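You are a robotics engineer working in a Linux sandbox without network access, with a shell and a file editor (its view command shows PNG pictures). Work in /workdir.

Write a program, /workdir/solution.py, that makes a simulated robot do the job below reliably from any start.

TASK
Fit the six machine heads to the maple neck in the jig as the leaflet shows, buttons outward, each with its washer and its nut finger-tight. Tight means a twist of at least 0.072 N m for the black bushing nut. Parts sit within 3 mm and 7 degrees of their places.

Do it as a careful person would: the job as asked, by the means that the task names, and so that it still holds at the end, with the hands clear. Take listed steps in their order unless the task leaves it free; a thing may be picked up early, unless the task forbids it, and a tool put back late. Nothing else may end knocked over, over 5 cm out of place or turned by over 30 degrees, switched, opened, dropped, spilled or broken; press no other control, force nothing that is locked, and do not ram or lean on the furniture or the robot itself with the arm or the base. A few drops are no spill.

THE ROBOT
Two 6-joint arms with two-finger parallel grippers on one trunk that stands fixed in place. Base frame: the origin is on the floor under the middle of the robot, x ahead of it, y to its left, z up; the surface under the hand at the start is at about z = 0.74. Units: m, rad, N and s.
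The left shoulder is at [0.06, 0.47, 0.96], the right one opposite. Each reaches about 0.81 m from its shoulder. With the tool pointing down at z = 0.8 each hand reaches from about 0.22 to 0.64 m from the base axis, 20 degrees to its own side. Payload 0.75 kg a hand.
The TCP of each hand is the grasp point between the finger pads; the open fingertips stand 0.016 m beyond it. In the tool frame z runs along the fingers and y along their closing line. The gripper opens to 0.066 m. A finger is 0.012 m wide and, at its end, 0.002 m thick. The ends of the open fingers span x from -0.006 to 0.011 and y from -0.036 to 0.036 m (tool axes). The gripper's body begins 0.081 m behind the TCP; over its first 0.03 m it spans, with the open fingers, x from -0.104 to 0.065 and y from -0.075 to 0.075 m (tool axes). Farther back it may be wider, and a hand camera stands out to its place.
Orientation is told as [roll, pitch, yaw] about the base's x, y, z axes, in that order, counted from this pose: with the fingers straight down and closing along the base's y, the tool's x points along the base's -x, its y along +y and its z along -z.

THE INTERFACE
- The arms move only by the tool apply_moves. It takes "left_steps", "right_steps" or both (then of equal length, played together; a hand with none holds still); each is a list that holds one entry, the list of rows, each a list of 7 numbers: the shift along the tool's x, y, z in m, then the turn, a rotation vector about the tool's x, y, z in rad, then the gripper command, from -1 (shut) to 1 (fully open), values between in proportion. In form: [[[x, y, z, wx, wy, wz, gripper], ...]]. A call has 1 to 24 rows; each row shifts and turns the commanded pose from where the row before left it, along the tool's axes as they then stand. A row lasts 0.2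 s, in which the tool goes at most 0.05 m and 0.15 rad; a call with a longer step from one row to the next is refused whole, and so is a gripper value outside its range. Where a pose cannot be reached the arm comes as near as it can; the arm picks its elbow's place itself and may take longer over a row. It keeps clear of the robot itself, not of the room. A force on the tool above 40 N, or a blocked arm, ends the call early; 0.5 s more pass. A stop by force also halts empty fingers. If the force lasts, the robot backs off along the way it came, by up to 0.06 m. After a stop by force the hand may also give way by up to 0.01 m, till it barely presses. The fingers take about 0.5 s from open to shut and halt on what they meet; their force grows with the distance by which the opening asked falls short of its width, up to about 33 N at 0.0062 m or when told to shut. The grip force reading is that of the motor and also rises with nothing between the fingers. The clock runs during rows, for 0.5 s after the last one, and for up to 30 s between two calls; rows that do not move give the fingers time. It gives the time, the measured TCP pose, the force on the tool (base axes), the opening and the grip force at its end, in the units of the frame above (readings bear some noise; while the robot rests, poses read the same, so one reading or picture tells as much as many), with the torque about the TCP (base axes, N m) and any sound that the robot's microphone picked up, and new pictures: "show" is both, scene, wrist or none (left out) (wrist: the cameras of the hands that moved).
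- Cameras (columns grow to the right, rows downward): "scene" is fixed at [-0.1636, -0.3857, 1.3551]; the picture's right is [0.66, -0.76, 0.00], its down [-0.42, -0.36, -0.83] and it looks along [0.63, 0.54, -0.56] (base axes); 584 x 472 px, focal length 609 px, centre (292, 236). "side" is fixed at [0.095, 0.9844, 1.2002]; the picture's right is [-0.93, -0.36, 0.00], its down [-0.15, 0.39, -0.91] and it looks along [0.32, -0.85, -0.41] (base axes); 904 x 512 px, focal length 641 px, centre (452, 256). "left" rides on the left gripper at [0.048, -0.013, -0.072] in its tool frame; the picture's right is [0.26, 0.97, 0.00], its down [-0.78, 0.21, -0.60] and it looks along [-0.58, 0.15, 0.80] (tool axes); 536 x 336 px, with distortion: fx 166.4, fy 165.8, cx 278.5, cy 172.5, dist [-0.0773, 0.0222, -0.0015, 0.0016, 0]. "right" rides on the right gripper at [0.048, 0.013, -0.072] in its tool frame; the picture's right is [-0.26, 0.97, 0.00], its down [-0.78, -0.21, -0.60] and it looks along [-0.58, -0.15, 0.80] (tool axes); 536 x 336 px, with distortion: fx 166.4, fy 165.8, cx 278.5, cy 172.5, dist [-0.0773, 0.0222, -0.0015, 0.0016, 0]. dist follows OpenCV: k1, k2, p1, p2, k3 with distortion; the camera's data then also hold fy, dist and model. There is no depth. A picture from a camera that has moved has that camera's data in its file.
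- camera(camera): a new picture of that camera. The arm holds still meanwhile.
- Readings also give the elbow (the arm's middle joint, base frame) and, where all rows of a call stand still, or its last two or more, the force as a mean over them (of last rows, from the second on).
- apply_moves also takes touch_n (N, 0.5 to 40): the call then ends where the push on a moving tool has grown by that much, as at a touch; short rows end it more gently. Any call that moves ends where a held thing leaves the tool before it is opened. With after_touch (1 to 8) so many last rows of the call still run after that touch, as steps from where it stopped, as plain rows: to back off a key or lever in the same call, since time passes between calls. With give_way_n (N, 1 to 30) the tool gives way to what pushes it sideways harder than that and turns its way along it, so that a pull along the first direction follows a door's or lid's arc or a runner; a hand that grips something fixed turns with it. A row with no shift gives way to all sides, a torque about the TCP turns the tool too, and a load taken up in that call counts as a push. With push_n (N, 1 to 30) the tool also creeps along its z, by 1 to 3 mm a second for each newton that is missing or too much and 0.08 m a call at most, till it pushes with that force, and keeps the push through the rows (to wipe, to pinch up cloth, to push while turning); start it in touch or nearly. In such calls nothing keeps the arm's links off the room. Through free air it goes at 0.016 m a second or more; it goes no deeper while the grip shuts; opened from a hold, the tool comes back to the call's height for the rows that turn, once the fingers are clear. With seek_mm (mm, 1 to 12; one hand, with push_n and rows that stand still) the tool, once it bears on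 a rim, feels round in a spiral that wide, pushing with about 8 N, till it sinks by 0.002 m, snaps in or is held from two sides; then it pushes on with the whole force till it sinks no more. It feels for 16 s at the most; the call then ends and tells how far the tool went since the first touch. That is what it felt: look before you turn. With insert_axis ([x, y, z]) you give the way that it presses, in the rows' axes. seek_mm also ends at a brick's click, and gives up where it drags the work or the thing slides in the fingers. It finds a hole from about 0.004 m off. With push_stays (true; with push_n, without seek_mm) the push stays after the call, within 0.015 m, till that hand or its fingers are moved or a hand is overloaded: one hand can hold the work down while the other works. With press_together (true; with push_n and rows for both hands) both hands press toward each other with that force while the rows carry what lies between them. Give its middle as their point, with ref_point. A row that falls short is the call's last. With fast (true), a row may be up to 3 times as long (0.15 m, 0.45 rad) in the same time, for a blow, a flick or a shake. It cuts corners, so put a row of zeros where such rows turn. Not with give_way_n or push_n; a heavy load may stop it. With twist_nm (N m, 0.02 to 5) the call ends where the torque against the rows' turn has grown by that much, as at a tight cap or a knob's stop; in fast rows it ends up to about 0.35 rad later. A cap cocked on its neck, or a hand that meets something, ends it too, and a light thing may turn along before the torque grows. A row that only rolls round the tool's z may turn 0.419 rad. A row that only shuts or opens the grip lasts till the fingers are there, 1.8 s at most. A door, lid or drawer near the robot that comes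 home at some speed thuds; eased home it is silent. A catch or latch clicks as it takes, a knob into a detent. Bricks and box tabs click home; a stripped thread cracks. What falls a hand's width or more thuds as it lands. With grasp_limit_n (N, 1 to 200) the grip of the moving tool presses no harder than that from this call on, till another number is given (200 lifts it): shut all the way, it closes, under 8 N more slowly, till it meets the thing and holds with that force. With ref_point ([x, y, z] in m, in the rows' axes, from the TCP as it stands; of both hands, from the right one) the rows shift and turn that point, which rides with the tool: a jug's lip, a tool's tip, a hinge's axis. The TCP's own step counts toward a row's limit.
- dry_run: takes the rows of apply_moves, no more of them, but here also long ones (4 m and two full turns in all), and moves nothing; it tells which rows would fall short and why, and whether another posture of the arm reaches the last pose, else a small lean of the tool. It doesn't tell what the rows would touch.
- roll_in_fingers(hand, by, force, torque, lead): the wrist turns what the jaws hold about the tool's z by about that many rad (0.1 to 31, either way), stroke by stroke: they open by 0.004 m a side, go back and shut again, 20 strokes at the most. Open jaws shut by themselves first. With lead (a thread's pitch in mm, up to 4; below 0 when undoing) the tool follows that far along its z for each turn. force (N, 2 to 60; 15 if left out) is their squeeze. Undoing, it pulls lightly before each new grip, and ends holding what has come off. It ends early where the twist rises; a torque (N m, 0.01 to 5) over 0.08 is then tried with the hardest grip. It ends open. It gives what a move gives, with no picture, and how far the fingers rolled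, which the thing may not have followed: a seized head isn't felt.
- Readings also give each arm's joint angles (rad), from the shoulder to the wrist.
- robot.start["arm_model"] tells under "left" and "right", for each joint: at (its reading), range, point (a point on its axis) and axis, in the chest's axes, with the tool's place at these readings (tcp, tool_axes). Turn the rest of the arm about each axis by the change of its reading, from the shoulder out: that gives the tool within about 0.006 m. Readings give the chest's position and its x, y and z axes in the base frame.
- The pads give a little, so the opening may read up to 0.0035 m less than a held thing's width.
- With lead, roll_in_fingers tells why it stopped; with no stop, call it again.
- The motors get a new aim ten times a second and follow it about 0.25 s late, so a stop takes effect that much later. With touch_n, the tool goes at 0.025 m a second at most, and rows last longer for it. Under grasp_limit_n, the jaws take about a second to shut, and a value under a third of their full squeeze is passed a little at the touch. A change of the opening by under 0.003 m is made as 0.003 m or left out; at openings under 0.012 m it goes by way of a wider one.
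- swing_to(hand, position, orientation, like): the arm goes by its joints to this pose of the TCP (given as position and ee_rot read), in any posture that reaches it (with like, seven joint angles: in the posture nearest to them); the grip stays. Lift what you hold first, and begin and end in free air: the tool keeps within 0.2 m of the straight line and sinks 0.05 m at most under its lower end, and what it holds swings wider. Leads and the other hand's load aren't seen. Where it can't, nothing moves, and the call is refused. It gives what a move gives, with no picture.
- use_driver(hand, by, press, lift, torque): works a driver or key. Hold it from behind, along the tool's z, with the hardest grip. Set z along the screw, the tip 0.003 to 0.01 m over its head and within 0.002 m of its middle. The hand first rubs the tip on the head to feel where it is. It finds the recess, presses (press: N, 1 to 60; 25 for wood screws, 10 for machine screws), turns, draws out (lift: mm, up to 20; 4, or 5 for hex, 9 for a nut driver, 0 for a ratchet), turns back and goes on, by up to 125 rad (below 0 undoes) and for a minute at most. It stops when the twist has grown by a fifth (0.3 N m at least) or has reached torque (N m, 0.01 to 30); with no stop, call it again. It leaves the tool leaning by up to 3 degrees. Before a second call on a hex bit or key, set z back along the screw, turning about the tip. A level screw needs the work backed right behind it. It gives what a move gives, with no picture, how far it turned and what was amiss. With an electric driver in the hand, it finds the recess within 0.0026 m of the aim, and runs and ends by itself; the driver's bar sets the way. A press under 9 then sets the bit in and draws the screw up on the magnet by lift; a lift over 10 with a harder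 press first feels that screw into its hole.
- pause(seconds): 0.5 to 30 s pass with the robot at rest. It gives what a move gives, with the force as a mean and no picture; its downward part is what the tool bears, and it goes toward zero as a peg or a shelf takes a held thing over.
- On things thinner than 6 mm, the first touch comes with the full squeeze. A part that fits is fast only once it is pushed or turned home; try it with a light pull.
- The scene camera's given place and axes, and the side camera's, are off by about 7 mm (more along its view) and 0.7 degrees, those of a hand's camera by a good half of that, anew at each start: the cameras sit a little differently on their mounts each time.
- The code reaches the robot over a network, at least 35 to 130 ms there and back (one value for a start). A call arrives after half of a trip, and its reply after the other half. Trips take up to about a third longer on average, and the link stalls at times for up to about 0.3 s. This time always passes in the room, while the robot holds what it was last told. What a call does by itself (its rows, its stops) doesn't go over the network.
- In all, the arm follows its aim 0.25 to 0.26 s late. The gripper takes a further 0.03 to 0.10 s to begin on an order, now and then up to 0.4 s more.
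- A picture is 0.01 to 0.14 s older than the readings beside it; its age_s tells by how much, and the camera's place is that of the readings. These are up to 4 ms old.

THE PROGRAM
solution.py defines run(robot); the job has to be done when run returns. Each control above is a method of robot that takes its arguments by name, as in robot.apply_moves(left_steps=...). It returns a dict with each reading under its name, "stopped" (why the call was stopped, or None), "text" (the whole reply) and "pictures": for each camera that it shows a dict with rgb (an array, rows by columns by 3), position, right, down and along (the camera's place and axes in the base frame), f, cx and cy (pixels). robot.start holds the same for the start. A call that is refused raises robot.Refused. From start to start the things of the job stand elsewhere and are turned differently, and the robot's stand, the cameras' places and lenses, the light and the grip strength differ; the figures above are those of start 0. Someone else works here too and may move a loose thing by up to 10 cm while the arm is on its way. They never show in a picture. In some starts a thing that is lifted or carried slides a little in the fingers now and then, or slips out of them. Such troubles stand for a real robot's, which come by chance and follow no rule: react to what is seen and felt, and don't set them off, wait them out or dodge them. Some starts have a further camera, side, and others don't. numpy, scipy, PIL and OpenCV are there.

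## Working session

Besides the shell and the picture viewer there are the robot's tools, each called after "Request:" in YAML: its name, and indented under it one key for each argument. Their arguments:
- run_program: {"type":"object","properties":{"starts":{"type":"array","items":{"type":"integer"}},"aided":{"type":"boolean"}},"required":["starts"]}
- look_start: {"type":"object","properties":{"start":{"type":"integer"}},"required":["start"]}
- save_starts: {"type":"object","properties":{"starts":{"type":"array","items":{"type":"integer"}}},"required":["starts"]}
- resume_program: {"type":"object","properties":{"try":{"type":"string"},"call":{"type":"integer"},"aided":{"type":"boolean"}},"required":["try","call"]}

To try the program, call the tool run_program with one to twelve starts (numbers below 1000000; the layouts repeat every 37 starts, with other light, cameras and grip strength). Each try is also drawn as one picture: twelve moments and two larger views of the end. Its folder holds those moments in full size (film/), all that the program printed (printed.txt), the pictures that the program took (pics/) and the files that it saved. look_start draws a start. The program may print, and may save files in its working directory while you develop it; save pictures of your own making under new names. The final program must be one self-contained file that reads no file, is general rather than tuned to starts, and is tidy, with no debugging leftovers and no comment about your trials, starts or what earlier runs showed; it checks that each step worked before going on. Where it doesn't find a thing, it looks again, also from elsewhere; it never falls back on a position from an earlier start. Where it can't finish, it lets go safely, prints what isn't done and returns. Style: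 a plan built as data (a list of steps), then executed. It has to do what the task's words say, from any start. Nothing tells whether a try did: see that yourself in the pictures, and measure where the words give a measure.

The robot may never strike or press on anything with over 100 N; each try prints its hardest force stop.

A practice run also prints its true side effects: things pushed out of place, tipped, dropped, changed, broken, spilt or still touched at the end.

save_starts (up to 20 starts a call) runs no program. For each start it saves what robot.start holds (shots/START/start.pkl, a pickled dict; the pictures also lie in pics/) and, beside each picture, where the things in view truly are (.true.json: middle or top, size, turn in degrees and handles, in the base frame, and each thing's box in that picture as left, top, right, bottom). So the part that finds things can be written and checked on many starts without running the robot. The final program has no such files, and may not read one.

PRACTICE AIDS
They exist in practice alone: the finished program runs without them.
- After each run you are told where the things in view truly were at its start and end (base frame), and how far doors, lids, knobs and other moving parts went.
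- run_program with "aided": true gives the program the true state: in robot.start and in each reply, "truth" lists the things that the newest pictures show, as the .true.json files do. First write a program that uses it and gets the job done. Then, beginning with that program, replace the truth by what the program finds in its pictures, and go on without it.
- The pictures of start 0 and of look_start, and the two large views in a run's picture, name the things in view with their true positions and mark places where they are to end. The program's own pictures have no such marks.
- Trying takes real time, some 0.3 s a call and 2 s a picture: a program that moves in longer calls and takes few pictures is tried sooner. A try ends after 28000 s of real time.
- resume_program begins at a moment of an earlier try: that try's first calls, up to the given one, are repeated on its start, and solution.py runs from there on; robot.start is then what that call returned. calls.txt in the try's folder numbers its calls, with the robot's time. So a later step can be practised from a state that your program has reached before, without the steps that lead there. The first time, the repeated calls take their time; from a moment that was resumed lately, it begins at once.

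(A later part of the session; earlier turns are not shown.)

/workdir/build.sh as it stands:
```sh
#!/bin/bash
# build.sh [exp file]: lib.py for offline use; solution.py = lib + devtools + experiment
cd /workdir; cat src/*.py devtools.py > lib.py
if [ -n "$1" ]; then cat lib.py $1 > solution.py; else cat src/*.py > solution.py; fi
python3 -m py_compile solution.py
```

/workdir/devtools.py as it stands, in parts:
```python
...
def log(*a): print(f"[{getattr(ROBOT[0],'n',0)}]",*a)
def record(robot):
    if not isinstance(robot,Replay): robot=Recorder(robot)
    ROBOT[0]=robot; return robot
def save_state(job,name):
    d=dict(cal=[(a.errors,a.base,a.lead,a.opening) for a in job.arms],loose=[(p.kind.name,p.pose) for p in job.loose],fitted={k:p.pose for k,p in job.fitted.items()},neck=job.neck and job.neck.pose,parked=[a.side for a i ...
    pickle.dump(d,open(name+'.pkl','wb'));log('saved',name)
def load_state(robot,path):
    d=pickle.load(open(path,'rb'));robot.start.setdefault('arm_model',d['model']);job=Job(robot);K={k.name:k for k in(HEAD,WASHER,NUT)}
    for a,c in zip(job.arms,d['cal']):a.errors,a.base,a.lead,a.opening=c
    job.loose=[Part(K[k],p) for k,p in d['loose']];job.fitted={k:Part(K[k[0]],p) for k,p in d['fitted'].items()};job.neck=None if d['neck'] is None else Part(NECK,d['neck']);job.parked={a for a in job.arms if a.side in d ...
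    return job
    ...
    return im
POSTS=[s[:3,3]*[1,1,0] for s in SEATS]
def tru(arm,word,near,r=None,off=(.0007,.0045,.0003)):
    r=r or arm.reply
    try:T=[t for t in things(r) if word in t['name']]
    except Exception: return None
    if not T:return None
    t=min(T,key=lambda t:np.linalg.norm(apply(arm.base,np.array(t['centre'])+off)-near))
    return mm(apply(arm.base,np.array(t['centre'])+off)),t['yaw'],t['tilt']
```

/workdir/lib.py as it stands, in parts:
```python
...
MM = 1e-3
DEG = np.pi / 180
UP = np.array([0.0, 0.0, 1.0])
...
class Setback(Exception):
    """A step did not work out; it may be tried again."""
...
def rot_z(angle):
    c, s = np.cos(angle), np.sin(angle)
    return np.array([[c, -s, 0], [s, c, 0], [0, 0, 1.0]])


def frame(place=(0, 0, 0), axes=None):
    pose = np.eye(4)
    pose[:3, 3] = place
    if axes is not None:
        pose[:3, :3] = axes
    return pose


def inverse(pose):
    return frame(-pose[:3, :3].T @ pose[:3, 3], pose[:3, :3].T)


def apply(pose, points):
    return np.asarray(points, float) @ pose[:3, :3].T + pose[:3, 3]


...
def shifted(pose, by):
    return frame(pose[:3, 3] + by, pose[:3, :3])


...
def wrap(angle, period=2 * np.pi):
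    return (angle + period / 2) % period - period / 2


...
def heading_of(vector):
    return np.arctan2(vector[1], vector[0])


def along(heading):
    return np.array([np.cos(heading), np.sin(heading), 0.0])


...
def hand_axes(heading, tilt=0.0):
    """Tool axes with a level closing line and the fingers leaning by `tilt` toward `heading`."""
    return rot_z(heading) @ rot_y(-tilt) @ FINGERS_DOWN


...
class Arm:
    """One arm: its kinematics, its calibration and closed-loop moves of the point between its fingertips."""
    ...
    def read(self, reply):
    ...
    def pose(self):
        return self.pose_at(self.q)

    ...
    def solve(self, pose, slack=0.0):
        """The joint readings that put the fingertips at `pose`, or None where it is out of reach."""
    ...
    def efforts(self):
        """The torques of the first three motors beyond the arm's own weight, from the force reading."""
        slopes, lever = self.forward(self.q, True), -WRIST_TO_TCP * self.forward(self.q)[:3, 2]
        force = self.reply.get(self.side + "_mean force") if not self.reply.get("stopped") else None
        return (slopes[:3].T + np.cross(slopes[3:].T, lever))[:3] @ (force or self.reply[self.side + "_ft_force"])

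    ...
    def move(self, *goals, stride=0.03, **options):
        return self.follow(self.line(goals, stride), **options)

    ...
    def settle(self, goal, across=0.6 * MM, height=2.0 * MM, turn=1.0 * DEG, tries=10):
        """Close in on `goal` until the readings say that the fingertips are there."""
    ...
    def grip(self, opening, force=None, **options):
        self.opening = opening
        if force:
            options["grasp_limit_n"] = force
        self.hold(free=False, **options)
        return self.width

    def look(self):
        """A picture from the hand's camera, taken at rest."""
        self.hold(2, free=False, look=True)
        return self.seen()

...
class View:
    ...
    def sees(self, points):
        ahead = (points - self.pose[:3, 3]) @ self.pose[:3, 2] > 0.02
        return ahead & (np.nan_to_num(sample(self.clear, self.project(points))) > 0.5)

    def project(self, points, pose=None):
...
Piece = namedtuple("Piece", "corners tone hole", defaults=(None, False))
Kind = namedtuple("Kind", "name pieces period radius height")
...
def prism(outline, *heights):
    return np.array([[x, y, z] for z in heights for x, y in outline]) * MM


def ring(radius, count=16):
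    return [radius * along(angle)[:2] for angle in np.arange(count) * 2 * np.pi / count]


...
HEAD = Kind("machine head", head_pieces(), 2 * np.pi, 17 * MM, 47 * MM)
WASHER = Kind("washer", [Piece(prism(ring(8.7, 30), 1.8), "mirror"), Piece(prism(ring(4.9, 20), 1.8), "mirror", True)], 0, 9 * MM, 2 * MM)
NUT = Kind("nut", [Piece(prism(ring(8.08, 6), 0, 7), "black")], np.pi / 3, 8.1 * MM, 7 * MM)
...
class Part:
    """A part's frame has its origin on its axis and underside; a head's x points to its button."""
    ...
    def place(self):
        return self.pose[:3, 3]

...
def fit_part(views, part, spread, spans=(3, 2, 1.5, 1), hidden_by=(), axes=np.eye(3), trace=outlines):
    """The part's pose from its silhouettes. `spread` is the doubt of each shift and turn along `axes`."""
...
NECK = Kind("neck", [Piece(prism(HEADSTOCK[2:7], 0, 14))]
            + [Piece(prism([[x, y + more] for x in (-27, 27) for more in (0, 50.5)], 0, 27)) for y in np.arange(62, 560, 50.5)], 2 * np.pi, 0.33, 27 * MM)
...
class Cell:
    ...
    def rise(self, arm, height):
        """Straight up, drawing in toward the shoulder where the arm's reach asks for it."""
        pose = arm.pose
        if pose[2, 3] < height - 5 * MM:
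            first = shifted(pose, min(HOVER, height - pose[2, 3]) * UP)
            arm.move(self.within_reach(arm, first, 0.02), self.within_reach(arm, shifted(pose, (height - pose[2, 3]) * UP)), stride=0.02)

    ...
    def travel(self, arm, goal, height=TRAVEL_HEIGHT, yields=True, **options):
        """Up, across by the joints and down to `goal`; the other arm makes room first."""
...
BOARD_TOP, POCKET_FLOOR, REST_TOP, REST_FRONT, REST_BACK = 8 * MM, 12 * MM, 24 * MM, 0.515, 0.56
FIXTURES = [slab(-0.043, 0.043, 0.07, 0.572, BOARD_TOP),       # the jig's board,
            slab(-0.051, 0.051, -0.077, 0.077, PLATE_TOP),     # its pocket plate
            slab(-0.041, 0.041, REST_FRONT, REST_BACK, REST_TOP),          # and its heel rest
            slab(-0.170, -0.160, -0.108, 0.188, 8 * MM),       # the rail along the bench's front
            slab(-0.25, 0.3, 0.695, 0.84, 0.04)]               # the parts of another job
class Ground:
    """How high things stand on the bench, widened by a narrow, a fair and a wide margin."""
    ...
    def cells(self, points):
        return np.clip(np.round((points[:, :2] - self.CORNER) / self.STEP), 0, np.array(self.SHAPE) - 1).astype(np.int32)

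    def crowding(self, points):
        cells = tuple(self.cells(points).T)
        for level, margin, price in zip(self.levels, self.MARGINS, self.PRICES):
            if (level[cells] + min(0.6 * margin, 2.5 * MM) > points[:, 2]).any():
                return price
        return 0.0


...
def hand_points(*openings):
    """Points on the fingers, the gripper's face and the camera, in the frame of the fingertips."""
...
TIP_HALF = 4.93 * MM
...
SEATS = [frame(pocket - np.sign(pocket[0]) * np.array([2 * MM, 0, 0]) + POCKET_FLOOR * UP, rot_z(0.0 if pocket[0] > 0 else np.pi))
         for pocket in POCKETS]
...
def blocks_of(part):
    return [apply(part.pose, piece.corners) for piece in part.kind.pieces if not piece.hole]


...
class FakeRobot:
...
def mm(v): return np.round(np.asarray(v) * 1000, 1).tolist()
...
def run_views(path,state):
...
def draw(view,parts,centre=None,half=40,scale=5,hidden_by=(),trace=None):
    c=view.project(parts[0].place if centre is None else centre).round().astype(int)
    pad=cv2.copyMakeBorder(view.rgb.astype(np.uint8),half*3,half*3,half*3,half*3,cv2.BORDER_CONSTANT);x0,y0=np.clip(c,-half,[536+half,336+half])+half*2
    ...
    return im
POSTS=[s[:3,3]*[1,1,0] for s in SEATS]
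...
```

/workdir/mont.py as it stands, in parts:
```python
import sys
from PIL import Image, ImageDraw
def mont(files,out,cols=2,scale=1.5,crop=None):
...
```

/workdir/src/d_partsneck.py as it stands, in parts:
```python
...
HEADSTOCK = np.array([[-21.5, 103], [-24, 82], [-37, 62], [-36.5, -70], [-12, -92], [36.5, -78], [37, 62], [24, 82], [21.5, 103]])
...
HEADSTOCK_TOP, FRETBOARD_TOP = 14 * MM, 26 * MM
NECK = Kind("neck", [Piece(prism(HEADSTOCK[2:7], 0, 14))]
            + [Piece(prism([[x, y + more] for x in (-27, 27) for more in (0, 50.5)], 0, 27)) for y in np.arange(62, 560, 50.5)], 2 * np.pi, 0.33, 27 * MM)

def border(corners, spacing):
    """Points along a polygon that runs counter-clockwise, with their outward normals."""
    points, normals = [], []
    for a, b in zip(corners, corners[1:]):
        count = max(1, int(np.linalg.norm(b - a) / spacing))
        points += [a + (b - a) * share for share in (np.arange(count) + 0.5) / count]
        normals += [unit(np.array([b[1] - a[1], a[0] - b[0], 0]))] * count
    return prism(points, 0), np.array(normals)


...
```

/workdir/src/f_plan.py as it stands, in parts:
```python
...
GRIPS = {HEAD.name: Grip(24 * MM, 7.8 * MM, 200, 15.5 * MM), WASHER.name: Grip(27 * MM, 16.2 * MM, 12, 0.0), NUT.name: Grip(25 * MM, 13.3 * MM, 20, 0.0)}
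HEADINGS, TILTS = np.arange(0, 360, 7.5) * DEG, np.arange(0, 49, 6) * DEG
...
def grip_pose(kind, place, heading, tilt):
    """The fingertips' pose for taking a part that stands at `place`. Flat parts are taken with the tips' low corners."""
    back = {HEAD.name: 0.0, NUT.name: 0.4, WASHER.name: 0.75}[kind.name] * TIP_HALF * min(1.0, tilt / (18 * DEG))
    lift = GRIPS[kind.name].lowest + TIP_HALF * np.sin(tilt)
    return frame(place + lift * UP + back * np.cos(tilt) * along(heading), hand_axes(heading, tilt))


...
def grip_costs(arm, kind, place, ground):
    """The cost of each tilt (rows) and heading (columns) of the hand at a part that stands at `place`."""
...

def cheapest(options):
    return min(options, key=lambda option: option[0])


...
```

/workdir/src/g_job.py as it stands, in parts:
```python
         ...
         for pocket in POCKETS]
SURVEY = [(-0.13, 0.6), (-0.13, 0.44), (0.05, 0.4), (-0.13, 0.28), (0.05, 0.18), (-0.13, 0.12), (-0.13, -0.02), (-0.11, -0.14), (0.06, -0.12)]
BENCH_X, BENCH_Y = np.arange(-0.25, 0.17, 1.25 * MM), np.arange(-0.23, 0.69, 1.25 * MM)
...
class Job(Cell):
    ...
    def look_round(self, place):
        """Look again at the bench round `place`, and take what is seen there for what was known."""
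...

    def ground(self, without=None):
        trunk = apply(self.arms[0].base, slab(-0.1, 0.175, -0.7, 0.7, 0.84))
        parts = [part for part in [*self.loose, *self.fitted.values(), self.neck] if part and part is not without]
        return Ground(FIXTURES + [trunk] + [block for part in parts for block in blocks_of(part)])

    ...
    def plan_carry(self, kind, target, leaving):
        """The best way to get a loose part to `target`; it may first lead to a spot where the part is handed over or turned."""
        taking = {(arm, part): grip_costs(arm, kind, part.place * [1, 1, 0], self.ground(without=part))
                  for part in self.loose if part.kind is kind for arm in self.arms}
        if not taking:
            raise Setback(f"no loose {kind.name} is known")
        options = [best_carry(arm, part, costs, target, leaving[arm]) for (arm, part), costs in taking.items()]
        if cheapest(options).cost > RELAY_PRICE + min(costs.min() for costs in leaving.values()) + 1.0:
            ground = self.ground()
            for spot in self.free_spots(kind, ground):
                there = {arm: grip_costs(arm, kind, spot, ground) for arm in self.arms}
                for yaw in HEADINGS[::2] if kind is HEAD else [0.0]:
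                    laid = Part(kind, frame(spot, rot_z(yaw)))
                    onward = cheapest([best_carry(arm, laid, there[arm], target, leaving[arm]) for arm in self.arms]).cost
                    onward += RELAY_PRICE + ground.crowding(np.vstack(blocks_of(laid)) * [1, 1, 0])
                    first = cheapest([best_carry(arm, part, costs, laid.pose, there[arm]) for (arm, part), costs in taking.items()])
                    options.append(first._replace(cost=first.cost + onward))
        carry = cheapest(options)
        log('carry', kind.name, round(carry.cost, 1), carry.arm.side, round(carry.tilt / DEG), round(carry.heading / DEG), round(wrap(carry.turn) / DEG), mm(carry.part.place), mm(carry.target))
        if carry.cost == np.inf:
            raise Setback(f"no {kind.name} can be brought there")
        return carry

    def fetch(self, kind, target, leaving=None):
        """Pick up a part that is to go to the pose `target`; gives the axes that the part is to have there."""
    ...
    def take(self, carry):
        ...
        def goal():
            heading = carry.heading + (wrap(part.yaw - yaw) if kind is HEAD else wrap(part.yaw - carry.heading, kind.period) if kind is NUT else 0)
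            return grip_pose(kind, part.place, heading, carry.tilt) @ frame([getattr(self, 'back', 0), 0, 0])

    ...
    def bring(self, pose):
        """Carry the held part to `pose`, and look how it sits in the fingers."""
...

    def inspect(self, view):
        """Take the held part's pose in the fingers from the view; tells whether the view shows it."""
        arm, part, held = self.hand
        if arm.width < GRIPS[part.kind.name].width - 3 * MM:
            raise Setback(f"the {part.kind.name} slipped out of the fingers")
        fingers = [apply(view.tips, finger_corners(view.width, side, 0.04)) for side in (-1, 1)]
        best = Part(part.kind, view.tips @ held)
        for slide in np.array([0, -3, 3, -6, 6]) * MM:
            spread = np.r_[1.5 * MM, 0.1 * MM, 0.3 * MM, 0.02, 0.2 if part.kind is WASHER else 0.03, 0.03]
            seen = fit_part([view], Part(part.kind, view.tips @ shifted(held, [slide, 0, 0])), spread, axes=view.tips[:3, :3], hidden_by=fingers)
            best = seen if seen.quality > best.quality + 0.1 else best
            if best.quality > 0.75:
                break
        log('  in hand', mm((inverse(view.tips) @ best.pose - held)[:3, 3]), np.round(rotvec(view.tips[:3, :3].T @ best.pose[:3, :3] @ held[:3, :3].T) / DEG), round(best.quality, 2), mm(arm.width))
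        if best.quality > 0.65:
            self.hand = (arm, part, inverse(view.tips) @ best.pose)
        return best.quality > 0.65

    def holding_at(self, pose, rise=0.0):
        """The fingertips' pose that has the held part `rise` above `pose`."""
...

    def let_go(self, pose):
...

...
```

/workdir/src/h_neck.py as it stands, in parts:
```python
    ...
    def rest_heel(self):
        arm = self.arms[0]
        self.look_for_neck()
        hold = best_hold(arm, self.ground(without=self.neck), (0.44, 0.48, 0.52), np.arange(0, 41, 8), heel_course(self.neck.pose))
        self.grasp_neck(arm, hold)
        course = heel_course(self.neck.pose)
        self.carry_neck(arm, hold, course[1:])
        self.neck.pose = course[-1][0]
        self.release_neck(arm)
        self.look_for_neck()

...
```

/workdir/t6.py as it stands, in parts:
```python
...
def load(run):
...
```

```bash
cd /workdir
cat t15.py | head -30; python3 -c "
import numpy as np;J=np.load('/workdir/v/jigs.npy');print(np.round(J,3).tolist())"
```

```text
from lib import *
import json
J=np.load('v/jigs.npy');S=pickle.load(open('shots/0/start.pkl','rb'));G=Ground(FIXTURES)
for s in [0,7,9,17,23,25,27,36,26,24,32,1,6,33]:
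    n=[t for t in json.load(open(f'shots/{s}/pics/000_scene.true.json'))['things'] if 'neck' in t['name']][0]
    j={25:[.56,0],27:[.565,0],7:[.6135,-.044]}.get(s,J[s]);a=Arm(FakeRobot(S),'left');a.base=frame([-j[0],-j[1],-.74])
    N=a.base@frame([*n['centre'][:2],.74],rot_z((n['yaw']+90)*DEG))@frame([0,-.239,0]);print(s,mm(N[:2,3]));t=time.time()
    for k,(c,sp,pi) in enumerate([(heel_course(N),(.44,.48,.52),np.arange(0,41,8)),(None,(.16,.19,.22),np.arange(20,41,5))]):
        c=c or headstock_course(last)
        try:h=best_hold(a,G,sp,pi,c)
        except Setback as e:print(e);last=c[-1][0];continue
        last=c[-1][0];print('   ',[round(float(15*wrist_reach(a.solve(p@h))+borne(h[1,3],pr)*np.hypot(*((p@h)[:3,3]-a.root)[:2])),1) for p,pr,_ in c],mm(last[:3,3]),round(time.time()-t,1))
[[0.453, -0.036], [0.429, -0.006], [0.465, -0.005], [0.46, -0.049], [0.5, -0.106], [0.525, -0.079], [0.516, -0.106], [0.609, -0.041], [0.456, -0.045], [0.556, 0.081], [0.411, 0.002], [0.502, -0.055], [0.493, -0.075], [0.455, -0.056], [0.465, -0.096], [0.415, -0.102], [0.464, 0.004], [0.574, -0.047], [0.484, -0.06], [0.493, -0.097], [0.41, -0.013], [0.454, -0.089], [0.508, 0.0], [0.575, -0.105], [0.404, -0.088], [0.532, -0.323], [0.458, -0.033], [0.477, -0.325], [0.47, -0.095], [0.456, 0.01], [0.461, -0.105], [0.522, 0.011], [0.455, 0.056], [0.502, -0.019], [0.461, 0.065], [0.478, -0.135], [0.557, 0.011]]
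```

```bash
cd /workdir; cat > t18.py <<'E'
from lib import *
J=np.load('v/jigs.npy');S=pickle.load(open('shots/0/start.pkl','rb'))
neck=Part(NECK,frame(REST_TOP*UP))
def windows(ok):
    best=run=0
    for o in list(ok)*2:
        run=run+1 if o else 0;best=max(best,run)
    return max(0,min(best,len(ok))-1)
H=np.arange(0,360,2.5)*DEG
for s in [7,17,36,27,25,9,23,31,22,5,11,33,0]:
    j={25:[.56,0],27:[.565,0],7:[.6135,-.044],17:[.565,-.047],36:[.562,.011]}.get(s,J[s]);out=[]
    arms=[Arm(FakeRobot(S),x) for x in('left','right')]
    for a in arms:a.base=frame([-j[0],-j[1],-.74])
    for k,post in enumerate(POSTS):
        blocks=FIXTURES+blocks_of(neck)+[b for i,se in enumerate(SEATS) if i!=k for b in blocks_of(Part(HEAD,se))]+blocks_of(Part(HEAD,SEATS[k]))[:3]
        G=Ground(blocks);a=min(arms,key=lambda a:np.linalg.norm(a.root-post));res=[]
        for t in np.arange(0,55,3)*DEG:
            def ok(h,lim):
                p=frame(post+(.0425+TIP_HALF*np.sin(t))*UP+TIP_HALF*(np.cos(t)-max(0,1-t/(28*DEG)))*along(h),hand_axes(h,t));q=a.solve(p)
                return q is not None and q[2]>lim and G.crowding(apply(p,hand_points(.023,.013)))<9
            res.append((windows([ok(h,.55) for h in H])*2.5,windows([ok(h,.36) for h in H])*2.5,round(t/DEG)))
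        b=max(res,key=lambda r:(min(r[0],125),-r[2]));out.append(f"{np.hypot(*(a.root-post)[:2]):.3f}:{b[0]:.0f}/{b[1]:.0f}@{b[2]}")
    print(s,*out)
E
python3 t18.py
```

```text
7 0.692:82/82@45 0.716:60/60@48 0.742:15/15@48 0.656:112/112@39 0.681:92/92@45 0.708:68/68@48
17 0.650:118/118@39 0.676:98/98@45 0.703:70/70@45 0.615:128/138@15 0.642:122/122@36 0.670:102/102@48
36 0.684:90/90@45 0.697:82/82@48 0.670:62/68@27 0.650:120/120@45 0.664:108/108@42 0.636:118/122@27
27 0.679:98/98@48 0.706:70/70@48 0.679:42/48@27 0.645:122/122@39 0.674:100/100@48 0.645:105/108@27
25 0.675:100/100@48 0.702:75/75@48 0.675:52/58@27 0.642:125/125@39 0.670:102/102@45 0.642:110/112@27
9 0.674:100/100@45 0.648:120/120@42 0.623:128/132@21 0.641:125/125@36 0.613:132/142@15 0.587:125/125@3
23 0.627:128/132@24 0.649:118/118@39 0.674:80/80@45 0.589:340/340@0 0.613:132/142@15 0.639:112/118@27
31 0.653:115/115@39 0.667:102/102@42 0.639:112/118@27 0.622:130/135@21 0.636:128/128@33 0.606:142/158@12
22 0.636:125/128@33 0.665:105/105@42 0.636:120/120@27 0.604:140/160@9 0.634:125/125@30 0.604:150/165@12
5 0.599:150/185@6 0.625:128/132@24 0.652:95/100@27 0.564:340/340@0 0.591:338/338@0 0.619:125/135@18
11 0.595:172/262@3 0.623:128/132@21 0.651:95/100@27 0.562:338/338@0 0.590:340/340@0 0.621:125/130@18
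33 0.619:128/138@18 0.647:120/120@39 0.644:108/110@27 0.586:340/340@0 0.616:125/135@15 0.613:132/142@15
0 0.571:338/338@0 0.600:142/178@6 0.623:128/132@21 0.540:338/338@0 0.571:340/340@0 0.594:148/160@9
```

```bash
cd /workdir; cat > t19.py <<'E'
from lib import *
S=pickle.load(open('shots/0/start.pkl','rb'))
neck=Part(NECK,frame(REST_TOP*UP));j=[.565,0];k=2;post=POSTS[k]
arms=[Arm(FakeRobot(S),x) for x in('left','right')]
for a in arms:a.base=frame([-j[0],-j[1],-.74])
blocks=FIXTURES+blocks_of(neck)+[b for i,se in enumerate(SEATS) if i!=k for b in blocks_of(Part(HEAD,se))]+blocks_of(Part(HEAD,SEATS[k]))[:3]
G=Ground(blocks);a=arms[0]
for t in (30,42):
  t*=DEG
  for h in np.arange(-90,20,10)*DEG:
    p=frame(post+(.0425+TIP_HALF*np.sin(t))*UP+TIP_HALF*(np.cos(t)-max(0,1-t/(28*DEG)))*along(h),hand_axes(h,t));q=a.solve(p)
    P=apply(p,hand_points(.023,.013));bad=G.levels[0][tuple(G.cells(P).T)]+.0009>P[:,2]
    print(round(t/DEG),round(h/DEG),None if q is None else q.round(2).tolist(),mm(P[bad][:2]))
E
python3 t19.py; ls runs/016_start0/film; python3 mont.py 2 2.5 "(330,150,700,380)" runs/022_start0/film/11*.png
```

```text
30 -90 None []
30 -80 None []
30 -70 [0.6, 1.17, 0.57, 0.36, 0.99, -0.76] []
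30 -60 [0.62, 1.1, 0.71, 0.27, 0.87, -0.55] []
30 -50 [0.65, 1.07, 0.78, 0.16, 0.79, -0.3] []
30 -40 [0.68, 1.05, 0.8, 0.01, 0.77, -0.03] [[27.6, 61.3, 51.7], [26.4, 59.8, 51.7]]
30 -30 [0.71, 1.06, 0.78, -0.13, 0.79, 0.25] [[24.2, 62.0, 51.7], [23.2, 60.3, 51.7]]
30 -20 [0.74, 1.09, 0.72, -0.25, 0.85, 0.51] [[20.7, 62.1, 51.7], [20.0, 60.3, 51.7]]
30 -10 [0.76, 1.15, 0.61, -0.34, 0.97, 0.73] [[17.2, 61.5, 51.7], [16.9, 59.6, 51.7]]
30 0 None [[13.9, 60.4, 51.7]]
30 10 None []
42 -90 None []
42 -80 [0.53, 1.12, 0.76, 0.72, 0.88, -1.23] []
42 -70 [0.56, 1.03, 0.93, 0.71, 0.69, -1.11] []
42 -60 [0.59, 0.98, 1.04, 0.62, 0.53, -0.9] []
42 -50 [0.63, 0.95, 1.11, 0.42, 0.4, -0.57] []
42 -40 [0.68, 0.93, 1.13, 0.04, 0.34, -0.05] [[26.3, 62.4, 49.8], [23.8, 59.5, 49.8]]
42 -30 [0.72, 0.94, 1.11, -0.36, 0.38, 0.48] [[22.7, 62.9, 49.8], [20.8, 59.5, 49.8]]
42 -20 [0.76, 0.97, 1.06, -0.6, 0.5, 0.85] [[19.0, 62.7, 49.8], [18.4, 60.9, 49.8]]
42 -10 [0.8, 1.02, 0.96, -0.7, 0.66, 1.08] [[15.5, 61.8, 49.8], [15.2, 59.9, 49.8]]
42 0 [0.83, 1.1, 0.8, -0.72, 0.84, 1.22] [[12.2, 60.4, 49.8]]
42 10 None []
00_493s.png
01_493s.png
02_520s.png
03_520s.png
04_520s.png
05_549s.png
06_549s.png
07_578s.png
08_578s.png
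09_578s.png
10_601s.png
11_601s.png
```

```bash
cd /workdir; ls runs/016_start0/pics | grep png | tr '\n' ' '; cat > t16.py <<'E'
from lib import *
from mont import mont
V,L=run_views('runs/018_start0','runs/016_start0/lowered.pkl')
ims=[]
P=np.array([[x,y,z] for x in (-21,21) for y in (62,82,103) for z in (38,44,50)])*MM
c=sorted(V,key=lambda n:-(V[n].sees(P).mean()/np.linalg.norm(V[n].pose[:3,3]-P.mean(0))))[:12]
print(c)
for n in c[::3]:
    v=V[n];im=draw(v,[],centre=P.mean(0),half=70,scale=5);cc=v.project(P.mean(0)).round()
    for p,q in zip(P,v.project(P)):cv2.circle(im,tuple(np.round((q-cc+70.5)*5-.5).astype(int).tolist()),3,{38:(255,0,0),44:(0,255,0),50:(0,0,255)}[round(p[2]*1000)],-1)
    ims.append(im)
mont(ims,'v/a.png',2,1)
E
python3 t16.py
```

```text
259_right.png 263_left.png 265_left.png 280_left.png 281_side.png 284_left.png 293_right.png 295_right.png 297_right.png 304_right.png 308_right.png 311_right.png 313_right.png 315_right.png 317_right.png 319_right.png 321_right.png 325_right.png 326_side.png [182, 176, 168, 178, 180, 79, 83, 66, 77, 146, 148, 135]
```

View /workdir/v/a.png

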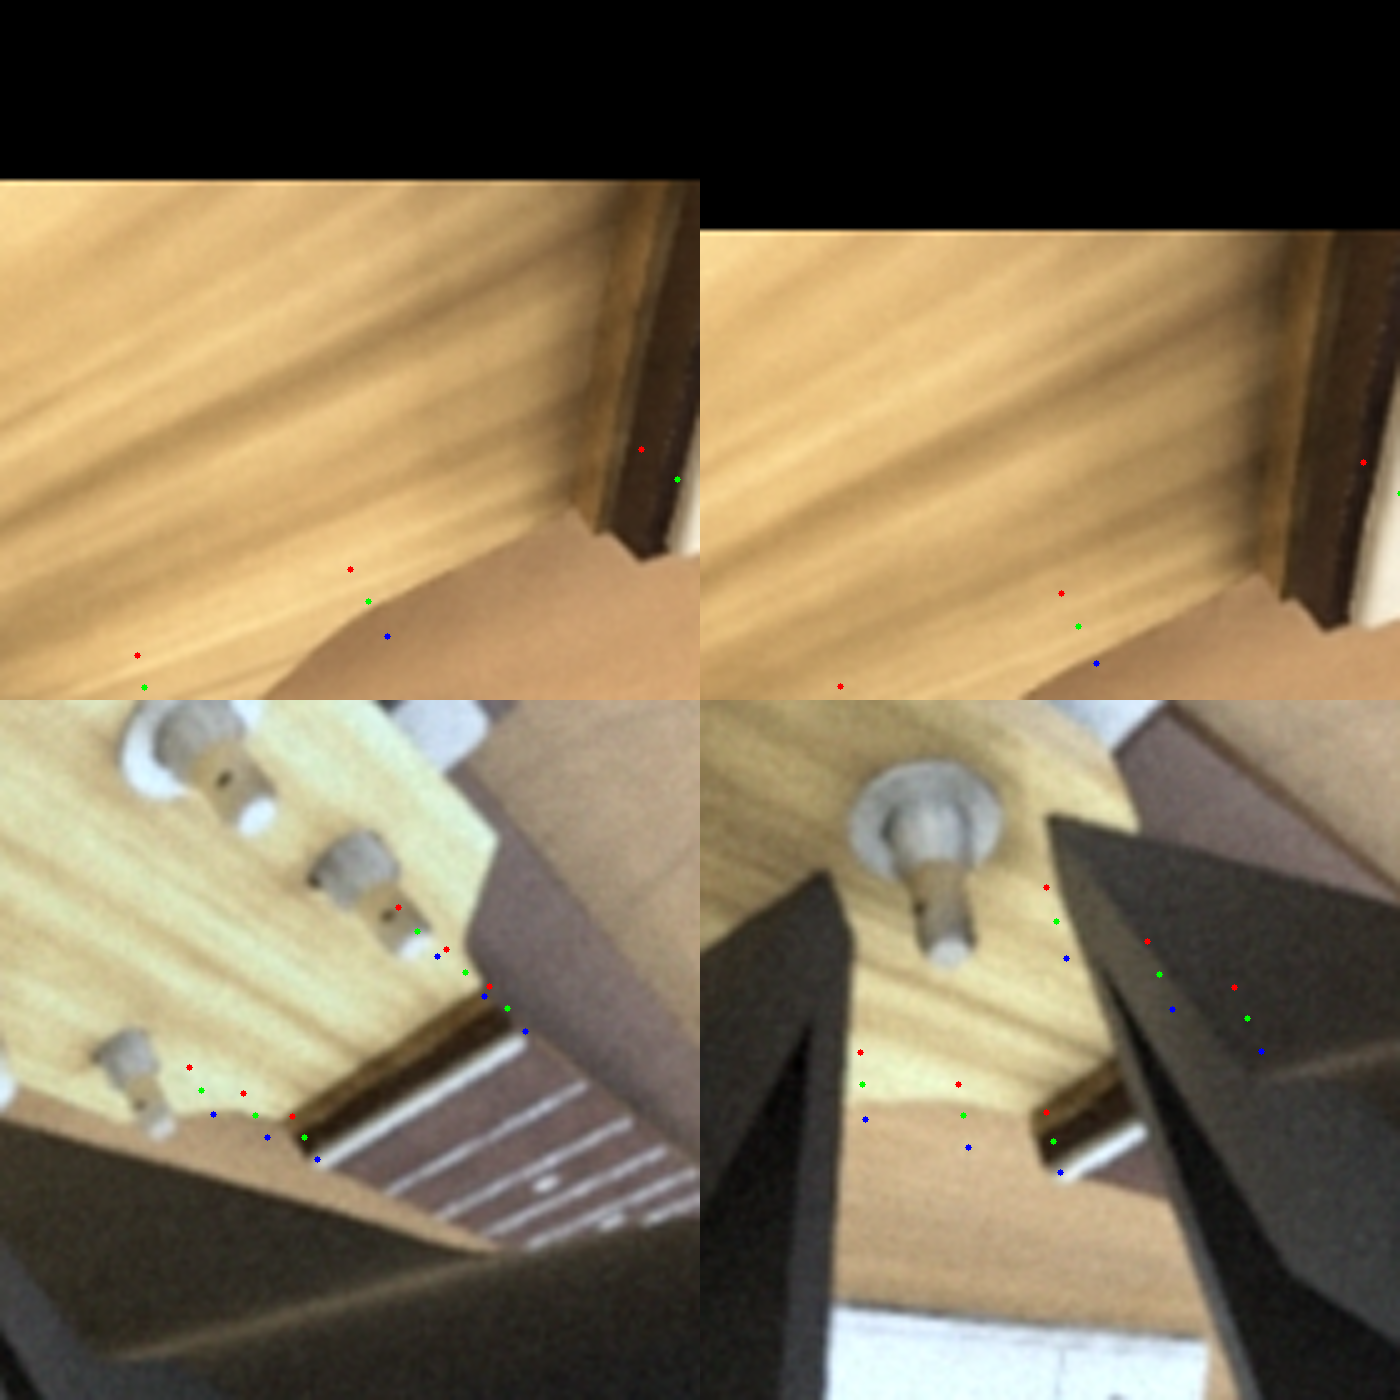

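```bash
cd /workdir; python3 - <<'E'
p='src/d_partsneck.py';s=open(p).read()
old=s[s.index('NECK = Kind('):s.index('def border')]
s=s.replace(old,'''NECK = Kind("neck", [Piece(prism(HEADSTOCK[2:7], 0, 14)), Piece(prism(HEADSTOCK[[0, 1, 2, 6, 7, 8]], 0, 14))]
            + [Piece(prism([[x, y + more] for x in (-27, 27) for more in (0, 47.2)], 0, 28)) for y in np.arange(99, 560, 47.2)], 2 * np.pi, 0.33, 28 * MM)


''')
open(p,'w').write(s)
p='src/f_plan.py';s=open(p).read()
s=s.replace('''    back = {HEAD.name: 0.0, NUT.name: 0.4, WASHER.name: 0.75}[kind.name] * TIP_HALF * min(1.0, tilt / (18 * DEG))
''','''    back = TIP_HALF * {HEAD.name: 0.0, NUT.name: min(1.0, tilt / (40 * DEG)), WASHER.name: min(0.75, tilt / (24 * DEG))}[kind.name]
''')
s=s.replace('''def cheapest(options):''','''def stroke_costs(costs, steps):
    """From the `costs` of single poses, those of clockwise strokes over so many `steps`, by the heading at which they start."""
    return np.max([np.roll(costs, step, axis=1) for step in range(steps + 1)], axis=0)


def cheapest(options):''')
open(p,'w').write(s)
p='src/g_job.py';s=open(p).read()
s=s.replace(''' @ frame([getattr(self, 'back', 0), 0, 0])''','')
s=s.replace('''        if best.quality > 0.65:
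            self.hand = (arm, part, inverse(view.tips) @ best.pose)
''','''        if best.quality > 0.65:
            seen = inverse(view.tips) @ best.pose
            self.hand = (arm, part, frame(seen[:3, 3], held[:3, :3]) if part.kind is WASHER else seen)
''')
s=s.replace('''        parts = [part for part in [*self.loose, *self.fitted.values(), self.neck] if part and part is not without]
        return Ground(FIXTURES + [trunk] + [block for part in parts for block in blocks_of(part)])''','''        parts = [part for part in [*self.loose, *self.fitted.values(), self.neck] if part and part not in without]
        return Ground(FIXTURES + [trunk] + [block for part in parts for block in blocks_of(part)])''').replace('def ground(self, without=None):','def ground(self, *without):').replace('self.ground(without=part)','self.ground(part)')
open(p,'w').write(s)
p='src/h_neck.py';s=open(p).read()
s=s.replace('self.ground(without=self.neck)','self.ground(self.neck)')
open(p,'w').write(s)
p='devtools.py';s=open(p).read()
s=s.replace("POSTS=[s[:3,3]*[1,1,0] for s in SEATS]\n","")
open(p,'w').write(s)
p='src/g_job.py';s=open(p).read()
s=s.replace('''SURVEY = [''','''POSTS = [seat[:3, 3] * [1, 1, 0] for seat in SEATS]
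WASHER_SEAT, NUT_SEAT, THREAD_START, ROUND_POST, POST_TOP = 38 * MM, 40 * MM, 46.2 * MM, 53.5 * MM, 59 * MM
SURVEY = [''')
open(p,'w').write(s)
E
cat > src/i_posts.py <<'E'

    # Washers and nuts.

    def post_costs(self, kind, index, height):
        """For each arm, the cost of each tilt and heading of the hand with a part `height` up the post."""
        ground = self.ground(*[self.fitted.get((each.name, index)) for each in (HEAD, WASHER, NUT)])
        return {arm: grip_costs(arm, kind, POSTS[index] + height * UP, ground) for arm in self.arms}

    def slip_over(self, pose):
        """Pass the held ring over the post at `pose` and centre it there, clear above the threaded sleeve."""
        arm = self.hand[0]
        self.bring(shifted(pose, (POST_TOP + 16 * MM) * UP))
        arm.move(self.holding_at(pose, POST_TOP + 6 * MM), stride=0.004)
        arm.settle(self.holding_at(pose, POST_TOP + 5 * MM), across=0.8 * MM, height=2.5 * MM, turn=1.5 * DEG, tries=6)
        arm.move(self.holding_at(pose, ROUND_POST + MM), stride=0.003, free=False)
        log('  over', mm((arm.pose @ self.hand[2] - pose)[:3, 3]), np.round(arm.efforts(), 1))
        arm.settle(self.holding_at(pose, ROUND_POST), across=0.45 * MM, turn=1.0 * DEG, tries=6)
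        log('  centred', mm((arm.pose @ self.hand[2] - pose)[:3, 3]), np.round(arm.efforts(), 1))

    def seen_on_post(self, view, kind, index, height, doubt=0.3 * MM):
        """The part as the view shows it about `height` up the post."""
        shaft = [prism(ring(4.5), height / MM + kind.height / MM, 47.5) + POSTS[index], prism(ring(3.0), 47.5, 59) + POSTS[index]]
        spread = np.r_[0.7 * MM, 0.7 * MM, doubt, 0.02, 0.02, 0.3]
        tries = [fit_part([view], Part(kind, frame(POSTS[index] + height * UP, rot_z(yaw))), spread, (2, 1.5, 1), hidden_by=shaft * (kind is WASHER))
                 for yaw in ((0.0, 0.35, 0.7) if kind is NUT else (0.0,))]
        part = max(tries, key=lambda part: part.quality)
        log('  on post', kind.name, mm(part.place - POSTS[index]), round(part.yaw / DEG), round(part.quality, 2), tru(view.arm, kind.name, part.place))
        return part

    def washer_lies(self, arm, index):
        self.rise(arm, 0.075)
        return self.seen_on_post(arm.look(), WASHER, index, WASHER_SEAT).quality > 0.7

    def press_washer(self, index):
        """Work a washer that hangs on the sleeve's shoulder down with the half-shut fingers."""
        costs = self.post_costs(NUT, index, NUT_SEAT + MM)
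        arm = min(self.arms, key=lambda arm: costs[arm].min())
        i, j = np.unravel_index(costs[arm].argmin(), costs[arm].shape)
        pose = grip_pose(NUT, POSTS[index], HEADINGS[j], TILTS[i])
        arm.opening = 12.5 * MM
        self.travel(arm, shifted(pose, (POST_TOP + 5 * MM) * UP), height=0.07)
        arm.move(shifted(pose, ROUND_POST * UP), stride=0.003)
        arm.settle(shifted(pose, ROUND_POST * UP), across=0.6 * MM, height=2.5 * MM, turn=2 * DEG, tries=4)
        arm.move(shifted(pose, (NUT_SEAT + 3 * MM) * UP), stride=0.002, free=False, look=True)
        log('  pressed', mm((arm.pose - pose)[:3, 3]), np.round(arm.efforts(), 1), tru(arm, 'washer', POSTS[index]))
        arm.move(*[shifted(pose, 1.5 * MM * along(t) + (NUT_SEAT + MM) * UP) for t in np.linspace(0, 4 * np.pi, 16)], shifted(pose, (NUT_SEAT + MM) * UP), free=False, look=True)
        log('  wiggled', mm((arm.pose - pose)[:3, 3]), np.round(arm.efforts(), 1), tru(arm, 'washer', POSTS[index]))
        arm.move(shifted(pose, ROUND_POST * UP), stride=0.003, free=False)
        arm.opening = GRIPS[WASHER.name].opening
        return arm

    def fit_washer(self, index):
        seat = frame(POSTS[index] + WASHER_SEAT * UP)
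        axes = self.fetch(WASHER, seat, self.post_costs(WASHER, index, THREAD_START))
        arm = self.hand[0]
        self.slip_over(frame(POSTS[index], axes))
        self.fitted[WASHER.name, index] = self.let_go(seat)
        for _ in range(3):
            if self.washer_lies(arm, index):
                return
            arm = self.press_washer(index)
        raise Setback("the washer does not lie flat")

    def start_nut(self, index):
        """Set a nut on the sleeve and turn it until a light pull shows that the thread has it."""
        poses = self.post_costs(NUT, index, THREAD_START - 2 * MM)
        strokes = {arm: np.array([stroke_costs(costs, steps) + 6 / steps for steps in START_STEPS]) for arm, costs in poses.items()}
        axes = self.fetch(NUT, frame(POSTS[index] + NUT_SEAT * UP), {arm: costs.min(0) for arm, costs in strokes.items()})
        arm, first = self.hand[0], frame(POSTS[index], axes)
        hand = self.holding_at(first)
        i, j = np.abs(TILTS - np.arccos(-hand[2, 2])).argmin(), np.abs(wrap(HEADINGS - heading_of(np.cross(hand[:3, 1], UP)))).argmin()
        stroke = START_STEPS[strokes[arm][:, i, j].argmin()] * HEADINGS[1]
        way = [first @ frame(axes=rot_z(-turn)) for turn in np.linspace(0, stroke, 2 + int(stroke / 0.08))]
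        self.slip_over(first)
        arm.grip(0.0, force=200)
        where = lambda: (mm((arm.pose @ self.hand[2] - first)[:3, 3]), np.round(arm.efforts(), 1), mm(arm.width), tru(arm, 'nut', POSTS[index] + NUT_SEAT * UP))
        for radius in np.array([0, 1.2, 2.0, 1.2]) * MM:
            arm.move(self.holding_at(first, THREAD_START - 2.5 * MM), stride=0.002, free=False)
            if radius:
                arm.move(*[self.holding_at(shifted(first, radius * (1 - t / 16) * along(t)), THREAD_START - 2.5 * MM) for t in np.linspace(0, 4 * np.pi, 16)], free=False)
            arm.look(); log('  down', *where())
            arm.move(*[self.holding_at(pose, THREAD_START - 2.5 * MM) for pose in way], free=False)
            arm.look(); log('  turned', round(stroke / DEG), *where())
            low = arm.pose[2, 3]
            arm.move(self.holding_at(way[-1], THREAD_START + 4.5 * MM), stride=0.002, free=False)
            arm.look(); log('  pulled', *where())
            if arm.pose[2, 3] - low < 2.8 * MM:
                arm.move(self.holding_at(way[-1], THREAD_START), stride=0.002, free=False)
                self.fitted[NUT.name, index] = self.let_go(shifted(way[-1], THREAD_START * UP))
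                return stroke
            arm.move(*[self.holding_at(pose, THREAD_START + 5 * MM) for pose in way[::-1]])
            arm.settle(self.holding_at(first, THREAD_START + 5 * MM), across=0.45 * MM, tries=5)
        raise Setback("the thread does not take the nut")

    def run_nut(self, index, turned=0.0):
        """Turn the nut down stroke by stroke, until the fingers begin to ride over its corners."""
        post, nut, step = POSTS[index] + TURNING_HEIGHT * UP, self.fitted[NUT.name, index], HEADINGS[1]
        options = [(costs.min(), arm, steps, *np.unravel_index(costs.argmin(), costs.shape))
                   for arm, poses in self.post_costs(NUT, index, TURNING_HEIGHT).items()
                   for steps in STROKE_STEPS for costs in [stroke_costs(poses, steps) + 12 / steps + self.__dict__.get('extra', 0)]]
        price, arm, steps, i, j = cheapest(options)
        log('strokes', round(price, 1), arm.side, steps * 7.5, round(TILTS[i] / DEG), round(HEADINGS[j] / DEG))
        if price == np.inf:
            raise Setback("the nut is out of reach")

        def at(turn):
            return grip_pose(NUT, post, HEADINGS[j] - turn, TILTS[i])

        def sweep(start, end):
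            return [at(turn) for turn in np.linspace(start, end, 2 + int(abs(end - start) / 0.099))[1:]]

        def flats():
            """The first turn in the stroke at which the pads lie on two flats."""
            return min((HEADINGS[j] - nut.yaw + step) % NUT.period - step, steps * step) % NUT.period

        arm.opening = NUT_OPENING
        self.travel(arm, shifted(at(0.0), 0.025 * UP), height=0.068)
        arm.move(at(0.0), stride=0.004)
        here = 0.0
        while turned < 8 * 2 * np.pi:
            careful = turned > 5.2 * 2 * np.pi
            start = (HEADINGS[j] - nut.yaw + step) % NUT.period - step
            start = max(0.0, start) if start < (steps - 2) * step else 0.0
            arm.move(*sweep(here, start), free=False)
            miss = mm((arm.pose - at(start))[:3, 3])
            arm.settle(at(start), across=1.5 * MM, height=1.5 * MM, turn=2 * DEG, tries=4)
            miss2 = mm((arm.pose - at(start))[:3, 3])
            widths, here = [arm.grip(0.0, force=TIGHTENING_GRIP)], start
            ends = np.arange(start + step, (steps + 0.5) * step, step) if careful else [steps * step]
            for end in ends:
                arm.move(*sweep(here, end), free=False, look=True)
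                widths, here = widths + [arm.width], end
                if widths[-1] > min(widths) + 0.55 * MM:
                    break
            log(f'  {turned / 2 / np.pi:.2f}', round(start / DEG), round(here / DEG), miss, miss2, mm((arm.pose - at(here))[:3, 3]), mm(widths), arm.reply[arm.side + '_torque'][2], tru(arm, 'nut', post), arm.reply['stopped'] or '')
            arm.grip(NUT_OPENING)
            if not 12 * MM < min(widths) < 15.8 * MM:
                continue
            if careful and min(widths) < 13.7 * MM and widths[-1] > min(widths) + 0.55 * MM:
                break
            turned += here - start
            nut.pose = nut.pose @ frame(axes=rot_z(start - here))
        self.rise(arm, 0.075)
        self.seen_on_post(arm.look(), NUT, index, NUT_SEAT, 2 * MM)
E
python3 - <<'E'
p='/workdir/src/g_job.py';s=open(p).read()
s=s.replace('''SURVEY = [''','''TURNING_HEIGHT, NUT_OPENING, TIGHTENING_GRIP = 42.5 * MM, 23 * MM, 27
START_STEPS, STROKE_STEPS = (2, 4, 8, 12), (2, 4, 6, 8, 12, 16, 24)
SURVEY = [''')
open(p,'w').write(s)
E
cat > exp.py <<'E'
def run(robot):
    robot=record(robot)
    j=load_state(robot,'/workdir/runs/016_start0/lowered.pkl');j.neck.pose=frame(REST_TOP*UP);j.parked={j.arms[0]}
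    j.loose=[p for p in j.loose if p.kind is not WASHER or p.place[1]>.2]
    for k in (3,4,0,1,5):j.fitted[WASHER.name,k]=Part(WASHER,frame(POSTS[k]+.038*UP))
    arm=j.arms[1];v=arm.look()
    for k in range(6):j.seen_on_post(v,WASHER,k,WASHER_SEAT)
    for k in (3,0):
        for n in range(2):
            arm=j.press_washer(k)
            if j.washer_lies(arm,k):break
    j.fit_washer(2)
    save_state(j,'washers')
    others=[p for p in j.loose if p.kind is NUT and not .1<p.place[1]<.3]
    for p in others:p.kind=NUT._replace(name='x')
    for k,t in ((2,None),(1,42),(4,None)):
        try:
            s=j.start_nut(k);save_state(j,f'started{k}')
            j.extra=0 if t is None else 9*(np.abs(TILTS-t*DEG)>.01)[:,None]
            j.run_nut(k,s)
        except Setback as e:log('SETBACK',e);j.look_round(np.array([-.1,.2,0]))
E
./build.sh exp.py
```

```text
(no output)
```

Request:
resume_program:
  try: "018_start0"
  call: 427
  aided: true

```text
start 0: the program crashed; ended at 875 s after 28 calls; force stops 0; side effects: none; picture: runs/023_start0/film.png
truly, at the start (base frame, m): maple guitar neck middle [0.592, 0.18, 0.753], turned -90.0 degrees; black machine head middle [0.371, 0.18, 0.763], turned -167.0 degrees; steel washer middle [0.286, 0.175, 0.741], turned 82.0 degrees; black machine head middle [0.343, 0.553, 0.763], turned -58.0 degrees; steel washer middle [0.332, 0.098, 0.741], turned 90.0 degrees; black machine head middle [0.335, 0.483, 0.763], turned 79.0 degrees; steel washer middle [0.37, -0.048, 0.741], turned 105.0 degrees; black machine head middle [0.323, 0.3, 0.763], turned -69.0 degrees; steel washer middle [0.372, -0.113, 0.741], turned 55.0 degrees; black machine head middle [0.337, 0.412, 0.763], turned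 -165.0 degrees; steel washer middle [0.281, 0.013, 0.741], turned 95.0 degrees; black machine head middle [0.373, 0.043, 0.763], turned 131.0 degrees; steel washer middle [0.314, -0.106, 0.741], turned 92.0 degrees; black bushing nut middle [0.328, 0.155, 0.743], turned -115.0 degrees; black bushing nut middle [0.383, 0.237, 0.743], turned -56.0 degrees; black bushing nut middle [0.381, 0.106, 0.743], turned 37.0 degrees
truly, at the end (base frame, m): maple guitar neck middle [0.463, 0.194, 0.778], turned -90.0 degrees; black machine head middle [0.5, -0.086, 0.775], turned -90.0 degrees; steel washer middle [0.344, 0.202, 0.741], turned 77.0 degrees; black machine head middle [0.425, -0.045, 0.775], turned 90.0 degrees; steel washer middle [0.485, -0.086, 0.78], turned 68.0 degrees; black machine head middle [0.5, -0.046, 0.775], turned -90.0 degrees; steel washer middle [0.484, -0.045, 0.78], turned 38.0 degrees; black machine head middle [0.425, -0.002, 0.775], turned 90.0 degrees; steel washer middle [0.44, -0.087, 0.78], turned 67.0 degrees; black machine head middle [0.425, -0.087, 0.775], turned 90.0 degrees; steel washer middle [0.44, -0.003, 0.78], turned -16.0 degrees; black machine head middle [0.5, -0.003, 0.775], turned -90.0 degrees; steel washer middle [0.441, -0.045, 0.78], turned 136.0 degrees; black bushing nut middle [0.328, 0.155, 0.743], turned -115.0 degrees; black bushing nut middle [0.383, 0.237, 0.743], turned -56.0 degrees; black bushing nut middle [0.381, 0.106, 0.743], turned 37.0 degrees
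[1]   on post washer [0.8, 0.0, 38.1] 11 0.59 ([21.7, -41.8, 45.0], 64.0, 36)
[1]   on post washer [-0.3, 0.3, 38.0] 4 0.96 ([22.0, -0.8, 40.0], 38.0, 0)
[1]   on post washer [0.0, 0.0, 38.0] 0 0.0 ([22.0, -0.8, 40.0], 38.0, 0)
[1]   on post washer [0.0, 0.0, 38.0] 0 0.0 ([-21.3, -42.5, 45.0], 74.0, 28)
[1]   on post washer [0.5, -0.0, 38.0] 3 0.82 ([-21.0, -0.5, 40.0], 136.0, 0)
[1]   on post washer [0.3, -0.1, 38.0] -2 0.86 ([-21.8, 41.5, 40.0], -16.0, 0)
[5]   pressed [2.3, 3.9, 45.9] [-0.1 -2.  -1.6] ([-22.3, -43.5, 40.0], 67.0, 0)
[6]   wiggled [3.7, 3.2, 44.9] [-0.2  2.7 -0.1] ([-22.3, -43.5, 40.0], 67.0, 0)
[9]   on post washer [0.4, -0.4, 38.0] -2 0.9 ([-22.3, -43.5, 40.0], 67.0, 0)
[16]   pressed [0.3, -0.6, 42.3] [-0.1 -2.  -0.8] ([22.7, -42.8, 40.0], 67.0, 0)
[17]   wiggled [0.8, 0.9, 40.8] [0.2 3.3 0.6] ([22.7, -41.8, 40.0], 68.0, 0)
[20]   on post washer [1.0, 0.9, 38.1] -5 0.87 ([22.7, -41.8, 40.0], 68.0, 0)
[20] carry washer 1.0 left 18 7 -52 [-175.7, 220.3, 1.6] [22.0, 42.0, 38.0]
[25]   hover [-5.0, 1.0, 0.0] 0.12 0.0
Traceback (most recent call last):
  File "solution.py", line 1721, in run
    j.fit_washer(2)
    ~~~~~~~~~~~~^^^
  File "solution.py", line 1537, in fit_washer
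    axes = self.fetch(WASHER, seat, self.post_costs(WASHER, index, THREAD_START))
  File "solution.py", line 1249, in fetch
    self.take(carry)
    ~~~~~~~~~^^^^^^^
  File "solution.py", line 1289, in take
    self.relocate(part, above)
    ~~~~~~~~~~~~~^^^^^^^^^^^^^
  File "solution.py", line 1264, in relocate
    raise Setback(f"the {part.kind.name} is not where it was")
<run_path>.Setback: the washer is not where it was
```

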